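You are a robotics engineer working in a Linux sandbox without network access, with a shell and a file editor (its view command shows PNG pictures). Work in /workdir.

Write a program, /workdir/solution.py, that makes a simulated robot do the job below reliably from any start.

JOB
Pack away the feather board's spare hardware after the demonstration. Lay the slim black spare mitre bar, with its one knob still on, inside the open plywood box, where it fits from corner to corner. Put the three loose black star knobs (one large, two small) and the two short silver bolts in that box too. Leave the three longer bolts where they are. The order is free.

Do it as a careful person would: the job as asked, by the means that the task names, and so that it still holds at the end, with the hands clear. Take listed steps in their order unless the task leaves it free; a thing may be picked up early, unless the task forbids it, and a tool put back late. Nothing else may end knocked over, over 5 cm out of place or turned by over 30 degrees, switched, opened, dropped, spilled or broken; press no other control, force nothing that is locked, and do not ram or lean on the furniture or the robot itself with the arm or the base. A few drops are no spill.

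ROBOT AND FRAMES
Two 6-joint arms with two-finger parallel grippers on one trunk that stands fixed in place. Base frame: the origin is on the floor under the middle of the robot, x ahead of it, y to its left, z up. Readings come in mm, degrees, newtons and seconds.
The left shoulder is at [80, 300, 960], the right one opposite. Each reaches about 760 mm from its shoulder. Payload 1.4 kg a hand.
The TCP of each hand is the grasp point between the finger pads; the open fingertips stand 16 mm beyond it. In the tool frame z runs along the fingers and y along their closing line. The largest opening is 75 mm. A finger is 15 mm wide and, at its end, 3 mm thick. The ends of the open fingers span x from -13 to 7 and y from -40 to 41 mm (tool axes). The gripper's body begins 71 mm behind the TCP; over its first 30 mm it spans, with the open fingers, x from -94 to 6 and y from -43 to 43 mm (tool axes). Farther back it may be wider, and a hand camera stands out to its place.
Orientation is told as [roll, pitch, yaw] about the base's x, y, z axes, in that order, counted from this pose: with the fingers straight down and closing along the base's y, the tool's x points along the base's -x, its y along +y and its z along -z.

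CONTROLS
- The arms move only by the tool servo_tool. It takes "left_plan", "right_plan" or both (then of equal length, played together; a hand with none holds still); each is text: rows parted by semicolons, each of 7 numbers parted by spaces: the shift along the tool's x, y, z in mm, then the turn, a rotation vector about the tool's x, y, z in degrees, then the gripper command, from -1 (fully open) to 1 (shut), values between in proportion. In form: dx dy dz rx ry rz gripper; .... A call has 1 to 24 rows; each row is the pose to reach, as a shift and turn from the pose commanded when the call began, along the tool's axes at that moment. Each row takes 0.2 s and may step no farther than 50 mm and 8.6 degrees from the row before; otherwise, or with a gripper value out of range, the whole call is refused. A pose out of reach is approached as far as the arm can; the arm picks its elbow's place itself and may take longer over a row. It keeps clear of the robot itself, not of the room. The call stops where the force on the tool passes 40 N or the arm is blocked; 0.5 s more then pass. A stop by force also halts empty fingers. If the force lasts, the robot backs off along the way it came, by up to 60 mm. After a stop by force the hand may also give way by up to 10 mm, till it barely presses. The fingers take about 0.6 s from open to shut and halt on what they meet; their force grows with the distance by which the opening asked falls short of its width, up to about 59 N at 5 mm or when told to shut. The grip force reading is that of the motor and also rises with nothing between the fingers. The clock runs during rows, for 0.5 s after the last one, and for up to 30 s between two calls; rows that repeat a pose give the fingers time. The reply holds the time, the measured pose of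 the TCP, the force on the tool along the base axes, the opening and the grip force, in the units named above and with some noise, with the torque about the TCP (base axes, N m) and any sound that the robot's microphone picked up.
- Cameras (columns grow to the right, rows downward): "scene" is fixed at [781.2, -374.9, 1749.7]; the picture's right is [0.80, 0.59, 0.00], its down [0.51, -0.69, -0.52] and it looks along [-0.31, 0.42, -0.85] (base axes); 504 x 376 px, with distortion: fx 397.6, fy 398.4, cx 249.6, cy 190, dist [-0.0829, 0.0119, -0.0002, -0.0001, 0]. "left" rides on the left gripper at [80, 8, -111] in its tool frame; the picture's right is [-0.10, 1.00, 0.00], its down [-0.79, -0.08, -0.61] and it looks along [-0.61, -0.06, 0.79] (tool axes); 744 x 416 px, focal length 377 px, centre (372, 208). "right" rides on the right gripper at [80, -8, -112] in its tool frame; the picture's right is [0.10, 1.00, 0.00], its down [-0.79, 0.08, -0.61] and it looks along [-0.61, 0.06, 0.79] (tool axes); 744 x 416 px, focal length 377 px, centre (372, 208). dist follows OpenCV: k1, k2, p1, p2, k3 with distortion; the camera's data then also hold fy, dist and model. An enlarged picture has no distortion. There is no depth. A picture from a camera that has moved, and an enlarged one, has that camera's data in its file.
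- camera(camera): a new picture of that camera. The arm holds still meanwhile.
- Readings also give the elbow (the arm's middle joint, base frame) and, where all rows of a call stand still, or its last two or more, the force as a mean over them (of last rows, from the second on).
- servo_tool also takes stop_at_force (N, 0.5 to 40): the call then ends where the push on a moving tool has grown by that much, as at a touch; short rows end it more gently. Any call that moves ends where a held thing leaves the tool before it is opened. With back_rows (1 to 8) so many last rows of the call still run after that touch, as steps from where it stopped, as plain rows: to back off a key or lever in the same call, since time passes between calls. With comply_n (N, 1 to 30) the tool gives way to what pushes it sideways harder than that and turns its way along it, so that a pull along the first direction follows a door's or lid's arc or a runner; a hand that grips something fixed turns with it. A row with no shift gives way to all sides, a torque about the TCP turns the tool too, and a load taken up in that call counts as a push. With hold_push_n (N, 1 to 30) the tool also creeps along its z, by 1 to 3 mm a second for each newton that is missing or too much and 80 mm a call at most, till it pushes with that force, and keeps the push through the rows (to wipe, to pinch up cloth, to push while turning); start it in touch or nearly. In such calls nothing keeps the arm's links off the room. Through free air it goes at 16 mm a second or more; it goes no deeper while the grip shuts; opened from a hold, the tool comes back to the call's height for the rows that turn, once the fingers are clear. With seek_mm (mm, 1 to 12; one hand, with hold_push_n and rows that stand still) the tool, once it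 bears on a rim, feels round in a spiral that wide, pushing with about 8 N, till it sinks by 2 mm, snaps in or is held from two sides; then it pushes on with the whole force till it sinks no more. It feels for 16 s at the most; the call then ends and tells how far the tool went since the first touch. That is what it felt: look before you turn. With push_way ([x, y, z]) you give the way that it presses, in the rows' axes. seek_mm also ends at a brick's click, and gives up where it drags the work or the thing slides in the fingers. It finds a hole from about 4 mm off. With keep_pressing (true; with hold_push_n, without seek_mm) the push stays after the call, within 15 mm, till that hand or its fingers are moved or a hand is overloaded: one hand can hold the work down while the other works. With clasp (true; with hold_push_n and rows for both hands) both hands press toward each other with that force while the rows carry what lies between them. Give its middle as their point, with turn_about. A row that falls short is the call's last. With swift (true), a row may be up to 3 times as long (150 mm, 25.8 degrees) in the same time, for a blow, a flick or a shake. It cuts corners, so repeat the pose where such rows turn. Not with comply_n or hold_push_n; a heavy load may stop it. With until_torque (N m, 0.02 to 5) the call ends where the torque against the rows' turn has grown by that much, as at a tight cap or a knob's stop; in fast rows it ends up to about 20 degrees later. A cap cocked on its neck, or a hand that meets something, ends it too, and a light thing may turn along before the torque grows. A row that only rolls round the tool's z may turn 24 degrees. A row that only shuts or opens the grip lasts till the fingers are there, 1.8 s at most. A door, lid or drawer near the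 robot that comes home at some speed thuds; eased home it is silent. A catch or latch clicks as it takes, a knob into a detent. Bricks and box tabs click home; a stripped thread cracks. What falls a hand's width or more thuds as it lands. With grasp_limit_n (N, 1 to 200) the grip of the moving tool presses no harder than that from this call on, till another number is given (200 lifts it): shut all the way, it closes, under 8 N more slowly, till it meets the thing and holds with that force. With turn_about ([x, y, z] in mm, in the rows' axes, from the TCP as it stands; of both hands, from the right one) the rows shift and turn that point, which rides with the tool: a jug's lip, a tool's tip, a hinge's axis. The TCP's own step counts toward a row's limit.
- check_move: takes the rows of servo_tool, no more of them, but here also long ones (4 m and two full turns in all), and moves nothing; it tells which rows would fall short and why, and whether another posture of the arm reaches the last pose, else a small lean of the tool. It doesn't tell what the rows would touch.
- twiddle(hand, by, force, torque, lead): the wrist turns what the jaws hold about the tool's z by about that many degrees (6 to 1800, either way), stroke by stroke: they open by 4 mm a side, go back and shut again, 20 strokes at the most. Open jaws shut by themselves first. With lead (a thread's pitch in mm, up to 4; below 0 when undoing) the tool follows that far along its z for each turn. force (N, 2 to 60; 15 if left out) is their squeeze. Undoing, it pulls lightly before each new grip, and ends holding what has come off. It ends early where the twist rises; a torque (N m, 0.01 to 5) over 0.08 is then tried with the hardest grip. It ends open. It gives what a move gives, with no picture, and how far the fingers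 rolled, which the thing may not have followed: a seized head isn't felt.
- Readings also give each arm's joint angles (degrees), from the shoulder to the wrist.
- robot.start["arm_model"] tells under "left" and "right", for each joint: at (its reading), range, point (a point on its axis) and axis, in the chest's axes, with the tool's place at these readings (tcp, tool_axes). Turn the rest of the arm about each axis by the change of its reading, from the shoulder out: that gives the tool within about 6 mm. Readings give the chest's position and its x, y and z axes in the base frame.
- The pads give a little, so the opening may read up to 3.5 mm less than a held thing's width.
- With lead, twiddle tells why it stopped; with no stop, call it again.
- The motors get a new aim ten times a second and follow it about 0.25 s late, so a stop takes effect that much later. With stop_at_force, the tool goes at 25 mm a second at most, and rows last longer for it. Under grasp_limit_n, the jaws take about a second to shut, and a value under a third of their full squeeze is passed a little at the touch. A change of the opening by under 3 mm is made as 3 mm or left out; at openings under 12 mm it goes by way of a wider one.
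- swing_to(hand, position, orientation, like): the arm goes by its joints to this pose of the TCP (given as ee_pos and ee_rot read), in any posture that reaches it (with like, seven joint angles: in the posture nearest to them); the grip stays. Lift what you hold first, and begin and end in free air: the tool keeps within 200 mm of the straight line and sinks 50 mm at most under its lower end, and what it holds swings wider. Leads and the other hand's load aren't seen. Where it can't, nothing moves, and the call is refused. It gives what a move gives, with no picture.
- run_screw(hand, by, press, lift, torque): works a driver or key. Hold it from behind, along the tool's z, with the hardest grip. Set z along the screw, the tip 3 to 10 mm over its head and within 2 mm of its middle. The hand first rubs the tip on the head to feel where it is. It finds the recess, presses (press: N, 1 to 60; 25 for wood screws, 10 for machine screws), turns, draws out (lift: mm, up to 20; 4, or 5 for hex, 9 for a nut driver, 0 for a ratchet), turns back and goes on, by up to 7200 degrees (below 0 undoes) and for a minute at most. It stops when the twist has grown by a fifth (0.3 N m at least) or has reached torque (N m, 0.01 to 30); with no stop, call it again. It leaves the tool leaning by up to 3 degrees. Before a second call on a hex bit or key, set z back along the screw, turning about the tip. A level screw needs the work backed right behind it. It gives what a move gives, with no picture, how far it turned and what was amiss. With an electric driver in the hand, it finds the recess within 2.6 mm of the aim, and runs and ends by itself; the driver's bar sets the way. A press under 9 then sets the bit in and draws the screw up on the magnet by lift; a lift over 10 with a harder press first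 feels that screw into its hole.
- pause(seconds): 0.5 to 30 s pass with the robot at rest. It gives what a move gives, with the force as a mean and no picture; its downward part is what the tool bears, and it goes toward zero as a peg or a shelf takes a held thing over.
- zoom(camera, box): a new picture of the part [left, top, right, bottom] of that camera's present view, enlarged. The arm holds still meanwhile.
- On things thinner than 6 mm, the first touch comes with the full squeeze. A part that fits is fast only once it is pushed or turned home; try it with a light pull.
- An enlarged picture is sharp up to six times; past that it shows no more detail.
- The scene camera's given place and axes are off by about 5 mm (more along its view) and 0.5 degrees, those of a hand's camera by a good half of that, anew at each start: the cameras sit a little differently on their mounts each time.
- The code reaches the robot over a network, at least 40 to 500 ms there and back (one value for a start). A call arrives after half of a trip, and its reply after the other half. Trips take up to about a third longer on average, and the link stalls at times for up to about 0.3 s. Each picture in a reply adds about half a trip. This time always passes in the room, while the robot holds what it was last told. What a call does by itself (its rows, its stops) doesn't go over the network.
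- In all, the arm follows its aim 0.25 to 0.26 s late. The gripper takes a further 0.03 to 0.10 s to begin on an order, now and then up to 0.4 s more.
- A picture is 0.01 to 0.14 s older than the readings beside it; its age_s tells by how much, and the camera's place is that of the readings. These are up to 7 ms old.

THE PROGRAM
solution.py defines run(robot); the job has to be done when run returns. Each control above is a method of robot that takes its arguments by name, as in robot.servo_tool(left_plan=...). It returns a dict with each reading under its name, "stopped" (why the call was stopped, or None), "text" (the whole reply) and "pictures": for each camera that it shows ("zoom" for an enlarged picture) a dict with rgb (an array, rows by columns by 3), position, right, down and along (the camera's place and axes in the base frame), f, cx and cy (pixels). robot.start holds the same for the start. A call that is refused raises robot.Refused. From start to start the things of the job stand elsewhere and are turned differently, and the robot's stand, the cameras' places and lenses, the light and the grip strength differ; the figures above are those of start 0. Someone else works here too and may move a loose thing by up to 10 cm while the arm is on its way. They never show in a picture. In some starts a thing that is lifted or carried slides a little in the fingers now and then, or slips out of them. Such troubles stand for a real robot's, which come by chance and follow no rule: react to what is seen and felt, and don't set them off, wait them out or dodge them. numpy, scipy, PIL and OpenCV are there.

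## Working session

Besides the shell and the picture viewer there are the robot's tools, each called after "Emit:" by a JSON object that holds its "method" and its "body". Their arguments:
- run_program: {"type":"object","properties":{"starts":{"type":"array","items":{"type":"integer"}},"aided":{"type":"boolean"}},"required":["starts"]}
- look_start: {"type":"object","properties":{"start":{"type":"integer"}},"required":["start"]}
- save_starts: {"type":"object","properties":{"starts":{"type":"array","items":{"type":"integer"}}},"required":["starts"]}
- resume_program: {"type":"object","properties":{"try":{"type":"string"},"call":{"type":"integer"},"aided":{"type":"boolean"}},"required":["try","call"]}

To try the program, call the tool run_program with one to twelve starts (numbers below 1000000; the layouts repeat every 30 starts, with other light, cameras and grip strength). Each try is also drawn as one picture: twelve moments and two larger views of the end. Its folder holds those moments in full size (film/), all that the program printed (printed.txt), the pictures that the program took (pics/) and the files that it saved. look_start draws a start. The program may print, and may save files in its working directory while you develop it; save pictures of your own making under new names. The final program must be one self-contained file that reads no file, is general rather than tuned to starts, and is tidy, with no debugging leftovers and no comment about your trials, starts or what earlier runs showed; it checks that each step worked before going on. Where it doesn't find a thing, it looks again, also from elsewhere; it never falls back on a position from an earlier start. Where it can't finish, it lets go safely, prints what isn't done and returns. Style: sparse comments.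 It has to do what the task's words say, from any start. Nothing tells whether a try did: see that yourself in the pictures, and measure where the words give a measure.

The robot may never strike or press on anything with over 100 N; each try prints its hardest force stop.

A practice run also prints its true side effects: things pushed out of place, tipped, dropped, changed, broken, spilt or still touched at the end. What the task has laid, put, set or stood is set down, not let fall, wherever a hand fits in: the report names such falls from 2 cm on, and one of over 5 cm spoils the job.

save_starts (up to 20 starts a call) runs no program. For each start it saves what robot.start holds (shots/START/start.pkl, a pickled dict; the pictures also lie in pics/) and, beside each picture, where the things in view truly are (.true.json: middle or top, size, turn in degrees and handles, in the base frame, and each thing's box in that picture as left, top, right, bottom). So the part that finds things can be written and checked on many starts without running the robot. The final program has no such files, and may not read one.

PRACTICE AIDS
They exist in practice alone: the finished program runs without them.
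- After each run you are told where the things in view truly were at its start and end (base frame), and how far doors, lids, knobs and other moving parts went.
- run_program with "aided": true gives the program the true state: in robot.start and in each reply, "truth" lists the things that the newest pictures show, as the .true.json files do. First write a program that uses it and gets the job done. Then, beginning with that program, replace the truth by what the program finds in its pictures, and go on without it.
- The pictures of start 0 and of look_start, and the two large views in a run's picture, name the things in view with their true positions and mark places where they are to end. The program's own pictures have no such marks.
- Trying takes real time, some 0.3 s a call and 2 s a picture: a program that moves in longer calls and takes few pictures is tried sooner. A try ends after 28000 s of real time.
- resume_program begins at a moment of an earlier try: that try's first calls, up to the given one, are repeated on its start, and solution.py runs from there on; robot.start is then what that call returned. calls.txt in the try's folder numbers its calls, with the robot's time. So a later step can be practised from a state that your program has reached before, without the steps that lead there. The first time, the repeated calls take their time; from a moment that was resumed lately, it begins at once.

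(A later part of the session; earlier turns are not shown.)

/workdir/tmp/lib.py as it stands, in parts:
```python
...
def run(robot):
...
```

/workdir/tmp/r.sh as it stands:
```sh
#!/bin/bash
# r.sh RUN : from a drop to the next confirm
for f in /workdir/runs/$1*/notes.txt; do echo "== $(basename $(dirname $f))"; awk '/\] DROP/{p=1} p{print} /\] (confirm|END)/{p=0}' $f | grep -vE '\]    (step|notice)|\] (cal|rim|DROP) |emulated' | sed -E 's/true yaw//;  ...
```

Emit:
{"method": "run_program", "body": {"starts": [31,32,34,36,37], "aided": true}}

```text
start 31: the program did not end by itself; ended at 61 s after 53 calls; force stops 0; side effects: none; picture: runs/030_start31/film.png
truly, at the start (base frame, mm): spare mitre bar middle [589.0, 177.0, 918.0], turned 144.0 degrees; plywood box top [506.0, -27.0, 875.0], turned 94.0 degrees; large star knob middle [577.0, 260.0, 905.0], turned 110.0 degrees; plywood box middle [506.0, -27.0, 901.0], turned 94.0 degrees; small four-lobed knob middle [462.0, -278.0, 883.0], turned 138.0 degrees; small four-lobed knob middle [448.0, 324.0, 903.0], turned 105.0 degrees; short hex bolt middle [462.0, 153.0, 894.0], turned 179.0 degrees; short hex bolt middle [452.0, -168.0, 874.0], turned -180.0 degrees; fence lock lever middle [277.0, 488.0, 772.0], turned to -0.0 degrees (shut 0.0, open 70.0); threaded star knob middle [518.0, 228.0, 918.0], turned 144.0 degrees; tall board far knob middle [570.0, -177.0, 1013.0], turned to 0.0 degrees (shut 0.0, open 270.0); tall board comb middle [696.0, -212.0, 939.0], slid to 0.0 (shut 0.0, open 9.0); tall board side knob middle [675.0, -154.0, 930.0], turned to 0.0 degrees (shut 0.0, open 270.0); walnut panel middle [627.0, 258.0, 880.0], turned 88.0 degrees; tall black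 feather board middle [697.0, -177.0, 944.0], turned -180.0 degrees; hold-down arm middle [672.0, -179.0, 1041.0], turned to -0.0 degrees (shut 0.0, open 60.0)
truly, at the end (base frame, mm): spare mitre bar middle [575.0, 189.0, 918.0], turned 145.0 degrees; plywood box top [506.0, -27.0, 875.0], turned 94.0 degrees; large star knob middle [577.0, 260.0, 905.0], turned 110.0 degrees; plywood box middle [506.0, -27.0, 901.0], turned 94.0 degrees; small four-lobed knob middle [462.0, -278.0, 883.0], turned 138.0 degrees; small four-lobed knob middle [448.0, 324.0, 903.0], turned 105.0 degrees; short hex bolt middle [462.0, 153.0, 894.0], turned 179.0 degrees; short hex bolt middle [452.0, -168.0, 874.0], turned -180.0 degrees; fence lock lever middle [277.0, 488.0, 772.0], turned to -0.0 degrees (shut 0.0, open 70.0); threaded star knob middle [504.0, 240.0, 918.0], turned 145.0 degrees; tall board far knob middle [570.0, -177.0, 1013.0], turned to 0.0 degrees (shut 0.0, open 270.0); plywood board middle [594.0, 603.0, 879.0], turned 90.0 degrees; walnut panel middle [627.0, 258.0, 880.0], turned 88.0 degrees
truly, parts that move: fence lock lever turns from 0 (shut) to 70 (open) degrees: -0 at the start, -0 to -0 on the way, -0 at the end; tall board far knob turns from 0 (shut) to 270 (open) degrees: 0 at the start, 0 to 0 on the way, 0 at the end; tall board comb slides from 0 (shut) to 9 (open) mm: 0 at the start, 0 to 0 on the way, 0 at the end; tall board side knob turns from 0 (shut) to 270 (open) degrees: 0 at the start, 0 to 0 on the way, 0 at the end; hold-down arm turns from 0 (shut) to 60 (open) degrees: -0 at the start, -0 to -0 on the way, -0 at the end; tall board near knob turns from 0 (shut) to 270 (open) degrees: 0 at the start, 0 to 0 on the way,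 0 at the end; small board magnet knob turns from 0 (shut) to 180 (open) degrees: -0 at the start, -0 to -0 on the way, -0 at the end; rip fence slides from -90 (shut) to 360 (open) mm: 0 at the start, 0 to 0 on the way, 0 at the end
Setback: stopped in row 5 (left hand): the held thing left the tool; the commanded pose is now the measured one

start 32: the program ran to its end; ended at 163 s after 103 calls; force stops 0; side effects: none; picture: runs/030_start32/film.png
truly, at the start (base frame, mm): spare mitre bar middle [589.0, 177.0, 918.0], turned 144.0 degrees; plywood box top [550.0, -17.0, 875.0], turned -92.0 degrees; large star knob middle [577.0, 260.0, 905.0], turned 110.0 degrees; plywood box middle [550.0, -17.0, 901.0], turned -92.0 degrees; small four-lobed knob middle [588.0, -307.0, 883.0], turned -29.0 degrees; small four-lobed knob middle [579.0, 342.0, 903.0], turned -19.0 degrees; short hex bolt middle [462.0, 153.0, 894.0], turned 179.0 degrees; short hex bolt middle [452.0, -168.0, 874.0], turned -180.0 degrees; fence lock lever middle [277.0, 488.0, 772.0], turned to -0.0 degrees (shut 0.0, open 70.0); threaded star knob middle [518.0, 228.0, 918.0], turned 144.0 degrees; tall board far knob middle [570.0, -177.0, 1013.0], turned to 0.0 degrees (shut 0.0, open 270.0); tall board comb middle [696.0, -212.0, 939.0], slid to 0.0 (shut 0.0, open 9.0); tall board side knob middle [675.0, -154.0, 930.0], turned to 0.0 degrees (shut 0.0, open 270.0); walnut panel middle [627.0, 258.0, 880.0], turned 88.0 degrees; tall black feather board middle [697.0, -177.0, 944.0], turned -180.0 degrees; hold-down arm middle [672.0, -179.0, 1041.0], turned to -0.0 degrees (shut 0.0, open 60.0)
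truly, at the end (base frame, mm): spare mitre bar middle [560.0, -15.0, 884.0], turned 129.0 degrees; plywood box top [550.0, -17.0, 875.0], turned -92.0 degrees; large star knob middle [577.0, 260.0, 905.0], turned 110.0 degrees; plywood box middle [550.0, -17.0, 901.0], turned -92.0 degrees; small four-lobed knob middle [588.0, -307.0, 883.0], turned -29.0 degrees; small four-lobed knob middle [579.0, 342.0, 903.0], turned -19.0 degrees; short hex bolt middle [462.0, 153.0, 894.0], turned 179.0 degrees; short hex bolt middle [452.0, -168.0, 874.0], turned -180.0 degrees; fence lock lever middle [277.0, 488.0, 772.0], turned to -0.0 degrees (shut 0.0, open 70.0); tall board far knob middle [570.0, -177.0, 1013.0], turned to 0.0 degrees (shut 0.0, open 270.0); plywood board middle [594.0, 603.0, 879.0], turned 90.0 degrees; teal board fifth feather middle [515.0, 733.0, 880.0], turned to 0.0 degrees (shut 0.0, open 14.0); walnut panel middle [627.0, 258.0, 880.0], turned 88.0 degrees; teal board fourth feather middle [539.0, 733.0, 880.0], turned to 0.0 degrees (shut 0.0, open 14.0)
truly, parts that move: fence lock lever turns from 0 (shut) to 70 (open) degrees: -0 at the start, -0 to -0 on the way, -0 at the end; tall board far knob turns from 0 (shut) to 270 (open) degrees: 0 at the start, 0 to 0 on the way, 0 at the end; tall board comb slides from 0 (shut) to 9 (open) mm: 0 at the start, 0 to 0 on the way, 0 at the end; tall board side knob turns from 0 (shut) to 270 (open) degrees: 0 at the start, 0 to 0 on the way, 0 at the end; hold-down arm turns from 0 (shut) to 60 (open) degrees: -0 at the start, -0 to -0 on the way, -0 at the end; tall board near knob turns from 0 (shut) to 270 (open) degrees: 0 at the start, 0 to 0 on the way, 0 at the end; teal board fifth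 feather turns from 0 (shut) to 14 (open) degrees: 0 at the start, 0 to 0 on the way, 0 at the end; teal board fourth feather turns from 0 (shut) to 14 (open) degrees: 0 at the start, 0 to 0 on the way, 0 at the end
Setback: emulated slip
The bar, three knobs and two short bolts are in the box.

start 34: the program did not end by itself; ended at 104 s after 55 calls; force stops 0; side effects: none; picture: runs/030_start34/film.png
truly, at the start (base frame, mm): spare mitre bar middle [589.0, 127.0, 918.0], turned 144.0 degrees; plywood box top [591.0, -73.0, 875.0], turned 176.0 degrees; large star knob middle [577.0, 210.0, 905.0], turned 110.0 degrees; plywood box middle [591.0, -73.0, 901.0], turned 176.0 degrees; small four-lobed knob middle [514.0, -377.0, 883.0], turned 109.0 degrees; small four-lobed knob middle [575.0, 297.0, 903.0], turned 89.0 degrees; short hex bolt middle [462.0, 103.0, 894.0], turned 179.0 degrees; short hex bolt middle [452.0, -218.0, 874.0], turned -180.0 degrees; threaded star knob middle [518.0, 178.0, 918.0], turned 144.0 degrees; tall board far knob middle [570.0, -227.0, 1013.0], turned to 0.0 degrees (shut 0.0, open 270.0); walnut panel middle [627.0, 208.0, 880.0], turned 88.0 degrees; hex bolt middle [635.0, 183.0, 894.0], turned -94.0 degrees; hex bolt middle [658.0, 230.0, 894.0], turned -116.0 degrees; hex bolt middle [652.0, 210.0, 894.0], turned -102.0 degrees; tall board side knob middle [675.0, -204.0, 930.0], turned to 0.0 degrees (shut 0.0, open 270.0); tall board comb middle [696.0, -262.0, 939.0], slid to 0.0 (shut 0.0, open 9.0)
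truly, at the end (base frame, mm): spare mitre bar middle [614.0, 61.0, 898.0], turned 171.0 degrees; plywood box top [591.0, -74.0, 875.0], turned 176.0 degrees; large star knob middle [577.0, 210.0, 905.0], turned 110.0 degrees; plywood box middle [591.0, -74.0, 901.0], turned 176.0 degrees; small four-lobed knob middle [514.0, -377.0, 883.0], turned 109.0 degrees; small four-lobed knob middle [575.0, 297.0, 903.0], turned 90.0 degrees; short hex bolt middle [462.0, 103.0, 894.0], turned 178.0 degrees; short hex bolt middle [452.0, -218.0, 874.0], turned -180.0 degrees; threaded star knob middle [528.0, 74.0, 898.0], turned 171.0 degrees; hex bolt middle [635.0, 183.0, 894.0], turned -94.0 degrees; walnut panel middle [627.0, 208.0, 880.0], turned 88.0 degrees; hex bolt middle [652.0, 210.0, 894.0], turned -102.0 degrees; hex bolt middle [658.0, 230.0, 894.0], turned -116.0 degrees; tall board far knob middle [570.0, -227.0, 1013.0], turned to 0.0 degrees (shut 0.0, open 270.0); small board magnet knob middle [792.0, 2.0, 915.0], turned to -0.0 degrees (shut 0.0, open 180.0); small magnetic board comb middle [834.0, 73.0, 921.0], slid to -0.0 (shut 0.0, open 8.0)
truly, parts that move: tall board far knob turns from 0 (shut) to 270 (open) degrees: 0 at the start, 0 to 0 on the way, 0 at the end; tall board side knob turns from 0 (shut) to 270 (open) degrees: 0 at the start, 0 to 0 on the way, 0 at the end; tall board comb slides from 0 (shut) to 9 (open) mm: 0 at the start, 0 to 0 on the way, 0 at the end; hold-down arm turns from 0 (shut) to 60 (open) degrees: -0 at the start, -0 to -0 on the way, -0 at the end; teal board fifth feather turns from 0 (shut) to 14 (open) degrees: 0 at the start, 0 to 0 on the way, 0 at the end; tall board near knob turns from 0 (shut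) to 270 (open) degrees: 0 at the start, 0 to 0 on the way, 0 at the end; teal board fourth feather turns from 0 (shut) to 14 (open) degrees: 0 at the start, 0 to 0 on the way, 0 at the end; teal board third feather turns from 0 (shut) to 14 (open) degrees: 0 at the start, 0 to 0 on the way, 0 at the end
Setback: emulated slip

start 36: the program did not end by itself; ended at 90 s after 66 calls; force stops 0; side effects: spare bar was dropped, not set down; spare mitre bar was let fall 7 cm into its place; picture: runs/030_start36/film.png
truly, at the start (base frame, mm): spare mitre bar middle [589.0, 177.0, 918.0], turned 144.0 degrees; plywood box top [528.0, -8.0, 875.0], turned 176.0 degrees; large star knob middle [577.0, 260.0, 905.0], turned 110.0 degrees; plywood box middle [528.0, -8.0, 901.0], turned 176.0 degrees; small four-lobed knob middle [486.0, -314.0, 883.0], turned 13.0 degrees; small four-lobed knob middle [510.0, 330.0, 903.0], turned 3.0 degrees; short hex bolt middle [462.0, 153.0, 894.0], turned 179.0 degrees; short hex bolt middle [452.0, -168.0, 874.0], turned -180.0 degrees; fence lock lever middle [277.0, 488.0, 772.0], turned to -0.0 degrees (shut 0.0, open 70.0); threaded star knob middle [518.0, 228.0, 918.0], turned 144.0 degrees; tall board far knob middle [570.0, -177.0, 1013.0], turned to 0.0 degrees (shut 0.0, open 270.0); tall board comb middle [696.0, -212.0, 939.0], slid to 0.0 (shut 0.0, open 9.0); walnut panel middle [627.0, 258.0, 880.0], turned 88.0 degrees; tall black feather board middle [697.0, -177.0, 944.0], turned -180.0 degrees; hold-down arm middle [672.0, -179.0, 1041.0], turned to -0.0 degrees (shut 0.0, open 60.0); hex bolt middle [635.0, 233.0, 894.0], turned -94.0 degrees
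truly, at the end (base frame, mm): spare mitre bar middle [560.0, 143.0, 918.0], turned 161.0 degrees; plywood box top [528.0, -8.0, 875.0], turned 176.0 degrees; large star knob middle [577.0, 260.0, 905.0], turned 110.0 degrees; plywood box middle [528.0, -8.0, 901.0], turned 176.0 degrees; small four-lobed knob middle [486.0, -314.0, 883.0], turned 13.0 degrees; small four-lobed knob middle [510.0, 330.0, 903.0], turned 3.0 degrees; short hex bolt middle [460.0, 145.0, 894.0], turned 176.0 degrees; short hex bolt middle [452.0, -168.0, 874.0], turned -180.0 degrees; threaded star knob middle [477.0, 172.0, 918.0], turned 161.0 degrees; hex bolt middle [635.0, 232.0, 895.0], turned -88.0 degrees; walnut panel middle [627.0, 258.0, 880.0], turned 88.0 degrees; hex bolt middle [652.0, 259.0, 895.0], turned -97.0 degrees; hex bolt middle [657.0, 279.0, 895.0], turned -112.0 degrees; tall board far knob middle [570.0, -177.0, 1013.0], turned to 0.0 degrees (shut 0.0, open 270.0); fence lock lever middle [277.0, 488.0, 772.0], turned to -0.0 degrees (shut 0.0, open 70.0)
truly, parts that move: fence lock lever turns from 0 (shut) to 70 (open) degrees: -0 at the start, -0 to -0 on the way, -0 at the end; tall board far knob turns from 0 (shut) to 270 (open) degrees: 0 at the start, 0 to 0 on the way, 0 at the end; tall board comb slides from 0 (shut) to 9 (open) mm: 0 at the start, 0 to 0 on the way, 0 at the end; hold-down arm turns from 0 (shut) to 60 (open) degrees: -0 at the start, -0 to -0 on the way, -0 at the end; tall board near knob turns from 0 (shut) to 270 (open) degrees: 0 at the start, 0 to 0 on the way, 0 at the end; teal board fifth feather turns from 0 (shut) to 14 (open) degrees: 0 at the start, 0 to 0 on the way, 0 at the end; teal board fourth feather turns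 from 0 (shut) to 14 (open) degrees: 0 at the start, 0 to 0 on the way, 0 at the end; tall board side knob turns from 0 (shut) to 270 (open) degrees: 0 at the start, 0 to 0 on the way, 0 at the end
Setback: emulated slip

start 37: the program ran to its end; ended at 419 s after 192 calls; force stops 0; side effects: none; picture: runs/030_start37/film.png
truly, at the start (base frame, mm): spare mitre bar middle [639.0, 227.0, 918.0], turned 144.0 degrees; plywood box top [551.0, 34.0, 875.0], turned -171.0 degrees; large star knob middle [627.0, 310.0, 905.0], turned 110.0 degrees; plywood box middle [551.0, 34.0, 901.0], turned -171.0 degrees; small four-lobed knob middle [551.0, -180.0, 883.0], turned -28.0 degrees; small four-lobed knob middle [511.0, 394.0, 903.0], turned -140.0 degrees; short hex bolt middle [512.0, 203.0, 894.0], turned 179.0 degrees; short hex bolt middle [502.0, -118.0, 874.0], turned -180.0 degrees; threaded star knob middle [568.0, 278.0, 918.0], turned 144.0 degrees; fence lock lever middle [327.0, 538.0, 772.0], turned to -0.0 degrees (shut 0.0, open 70.0); walnut panel middle [677.0, 308.0, 880.0], turned 88.0 degrees; hex bolt middle [685.0, 283.0, 894.0], turned -94.0 degrees; hex bolt middle [702.0, 310.0, 894.0], turned -102.0 degrees; tall board far knob middle [620.0, -127.0, 1013.0], turned to 0.0 degrees (shut 0.0, open 270.0); hex bolt middle [708.0, 330.0, 894.0], turned -116.0 degrees; tall board comb middle [746.0, -162.0, 939.0], slid to 0.0 (shut 0.0, open 9.0)
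truly, at the end (base frame, mm): spare mitre bar middle [550.0, 25.0, 884.0], turned 148.0 degrees; plywood box top [551.0, 34.0, 875.0], turned -171.0 degrees; large star knob middle [627.0, 310.0, 905.0], turned 110.0 degrees; plywood box middle [551.0, 34.0, 901.0], turned -171.0 degrees; small four-lobed knob middle [551.0, -180.0, 883.0], turned -28.0 degrees; small four-lobed knob middle [511.0, 394.0, 903.0], turned -140.0 degrees; short hex bolt middle [516.0, 204.0, 895.0], turned -152.0 degrees; short hex bolt middle [502.0, -118.0, 874.0], turned -180.0 degrees; fence lock lever middle [327.0, 538.0, 772.0], turned to -0.0 degrees (shut 0.0, open 70.0); threaded star knob middle [477.0, 70.0, 900.0], turned 148.0 degrees
truly, parts that move: fence lock lever turns from 0 (shut) to 70 (open) degrees: -0 at the start, -0 to -0 on the way, -0 at the end; tall board far knob turns from 0 (shut) to 270 (open) degrees: 0 at the start, 0 to 0 on the way, 0 at the end; tall board comb slides from 0 (shut) to 9 (open) mm: 0 at the start, 0 to 0 on the way, 0 at the end; tall board side knob turns from 0 (shut) to 270 (open) degrees: 0 at the start, 0 to 0 on the way, 0 at the end; hold-down arm turns from 0 (shut) to 60 (open) degrees: -0 at the start, -0 to -0 on the way, -0 at the end; small board magnet knob turns from 0 (shut) to 180 (open) degrees: -0 at the start, -0 to -0 on the way, -0 at the end; rip fence slides from -90 (shut) to 360 (open) mm: 0 at the start, 0 to 0 on the way, 0 at the end; small magnetic board comb slides from 0 (shut) to 8 (open) mm: -0 at the start, -0 to -0 on the way, -0 at the end
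Setback: emulated slip
Setback: no bar is to be seen
The bar, three knobs and two short bolts are in the box.
```

```bash
cd /workdir && tail -n 3 runs/030_start31/printed.txt runs/030_start31/calls.txt; tmp/r.sh 030; cd tmp; /usr/bin/time -v python3 t45.py 41b 2>&1 | grep -E 'scene|Maximum res|Elapsed' || python3 -c "
import resource,subprocess; subprocess.run(['python3','t45.py','41b']); print(resource.getrusage(resource.RUSAGE_CHILDREN).ru_maxrss/1e3,'MB')"
```

```text
==> runs/030_start31/printed.txt <==
Setback: stopped in row 5 (left hand): the held thing left the tool; the commanded pose is now the measured one

==> runs/030_start31/calls.txt <==
51 60.5 s zoom
52 60.6 s zoom
53 60.7 s zoom
== 030_start31
== 030_start32
[47] FELL [([608.0, 166.0, 890.0], 146, [831.0, 948.0])]
[67] examined 0.48 bar [602 176 887] tilt 143/146 err [-6 10 -3] knob [-6 10 -3] in box False
[68] grasp bar [602 160 909] yaw 154 err [-6.5 -6.3] 154 tilt 146 z [831.0, 948.0] cost 6 [-26 27 0] 55.0 [17.7]
[73] aim askew 0.41 [ 1.2 -1.9 -1.4]
[81] gripped 19.4 [ 0 -1.1 4 0 0.1 -0 ]
[84] held 0.55 53 [-0.6 2.5 -0.9 0.7 1.1 0.1] 19.4
[84] held refit 0.25 [-4.8 -0.2 -2.3 1.2 -0.8 0.8] [565 191 969] tilt 144/146 err [-1 6 -3] knob [-1 8 -3]
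[84] held again 0.71 65 [563 193 972] tilt 145/146 err [-3 8 -0] knob [-3 9 0]
[84] placing bar cost 14 [-50 34 2] [-10.4 1.6 -26.5] [24]
[86] held 0.64 58 [1.5 1.2 0.5 0.7 0.7 0 ] 19.4
[86] held refit 0.23 [-8.3 -1.1 -2.3 1.6 -3.4 -0.8] [556 -16 962] tilt 149/147 err [ 4 -4 0] knob [ 5 -1 -5]
[86] held again 0.64 59 [551 -5 964] tilt 147/147 err [-1 7 2] knob [-1 8 2]
[89] held 0.67 62 [-0.1 -0.3 -0.4 0.1 -0 0 ] 19.4
[89] held refit 0.2 [-4.2 -1.7 3.5 -6.1 1.7 -1.1] [556 -5 946] tilt 140/146 err [ 0 8 -4] knob [-2 7 -2]
[89] held again 0.67 61 [552 -5 949] tilt 147/146 err [-4 8 -1] knob [-4 9 -0]
[97] down [ 1.1 -1.5 -0.7 -0.2 -0.9 0 ]
[100] placed [545 -20 907] yaw 129 err [-15.1 -5.4] 129 tilt 147 z [836.0, 932.0]
[101] confirm 0.28 [562 -2 890] tilt 125/147 err [ 2 13 6] knob [ 4 13 10] True
== 030_start34
[41] FELL [([614.0, 61.0, 898.0], 0, [870.0, 926.0])]
== 030_start36
[47] FELL [([560.0, 143.0, 918.0], 0, [890.0, 946.0])]
== 030_start37
[47] FELL [([616.0, 163.0, 879.0], 147, [831.0, 927.0])]
[67] examined 0.26 bar [607 166 914] tilt 33/147 err [-9 3 35] knob [-11 -1 23] in box False
[73] examined 0.25 bar [670 166 909] tilt 34/147 err [54 3 30] knob [227 4 11] in box False
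[79] examined 0.25 bar [636 181 914] tilt 2/147 err [20 18 35] knob [194 13 18] in box False
[85] examined 0.26 bar [683 163 909] tilt 45/147 err [67 0 30] knob [241 -1 5] in box False
[128] TROUBLE no bar is to be seen
[146] examined 0.24 bar [683 164 907] tilt 39/147 err [67 1 28] knob [240 3 9] in box False
[152] examined 0.24 bar [692 168 907] tilt 32/147 err [76 5 28] knob [250 6 10] in box False
[158] examined 0.32 bar [618 167 881] tilt 144/147 err [2 4 2] knob [ 1 5 -2] in box False
[159] grasp bar [621 183 904] yaw 178 err [ 5.3 20.5] 178 tilt 147 z [831.0, 927.0] cost 30 [-2 36 1] 44.21 [31.1]
[162] aim askew 0.32 [-2.2 0.9 1.5]
[169] gripped 19.2 [ 1.5 -0.8 1.5 -0.2 -0.2 0.1]
[172] held 0.45 39 [-1.2 -2.8 -1.1 -0.1 0.2 -0.2] 19.2
[172] held refit 0.24 [-3.3 -4.6 1 -2.4 2.4 0.2] [550 166 965] tilt 146/147 err [ 2 -1 3] knob [2 1 1]
[172] held again 0.61 51 [549 169 965] tilt 146/147 err [1 2 3] knob [0 1 1]
[172] placing bar cost 13 [-32 36 -0] [ 10.9 1.3 -25.8] [33.2]
[174] held 0.7 57 [-0.9 -0.5 1.5 -0.5 0.6 0 ] 19.2
[174] held refit 0.23 [-2.8 -1.2 -1.3 1.4 -0.8 0.7] [554 28 965] tilt 144/146 err [ 4 -2 6] knob [ 3 -2 3]
[174] held again 0.75 59 [551 30 963] tilt 147/146 err [1 0 4] knob [0 0 3]
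[177] held 0.77 57 [ 0 0.1 -1.3 -0.4 0.3 -0.1] 19.2
[177] held refit 0.22 [-3.1 -2.7 2.7 0.7 2.3 2.1] [550 26 949] tilt 144/144 err [ 1 -0 -1] knob [ 3 3 -1]
[177] held again 0.82 61 [551 31 951] tilt 146/144 err [2 5 1] knob [1 5 1]
[186] down [ 1.4 -1.6 1.9 -0.4 -0.6 -0.2]
[189] placed [563 38 911] yaw 147 err [13.5 12.7] 148 tilt 147 z [836.0, 932.0]
[190] confirm 0.29 [551 33 883] tilt 158/147 err [ 1 8 -1] knob [2 9 5] True
41b scene 0.58 [  0 -23  77] 46 | 0.23 [38  1 13] 25/0 15s
1999.74 MB
```

```bash
cd /workdir && ls && wc -l src/*.py && cat build.py
```

```text
build.py
dev
pics
runs
shots
solution.py
src
start0
tmp
  302 src/a_geometry.py
  211 src/b_view.py
  236 src/bb_find.py
  102 src/bc_fallen.py
  207 src/c_arm.py
  226 src/d_plan.py
  599 src/e_job.py
 1883 total
import glob, sys, re
src = ''.join(open(f).read() for f in sorted(glob.glob('/workdir/src/*.py')))
open('/workdir/tmp/lib.py', 'w').write(src + '\ndef note(*a): pass\ncheck = check_pose = angles_of = note\n')
if sys.argv[1:] == ['final']:
    final = ''.join(l for l in src.splitlines(True) if not re.match(r'\s*note\(', l))
    compile(final, 'solution.py', 'exec'); assert 'note(' not in final
    open('/workdir/solution.py', 'w').write(final)
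elif len(sys.argv) > 1:
    open('/workdir/solution.py', 'w').write(src + ''.join(open(f'/workdir/dev/{n}.py').read() for n in sys.argv[1:]))
```

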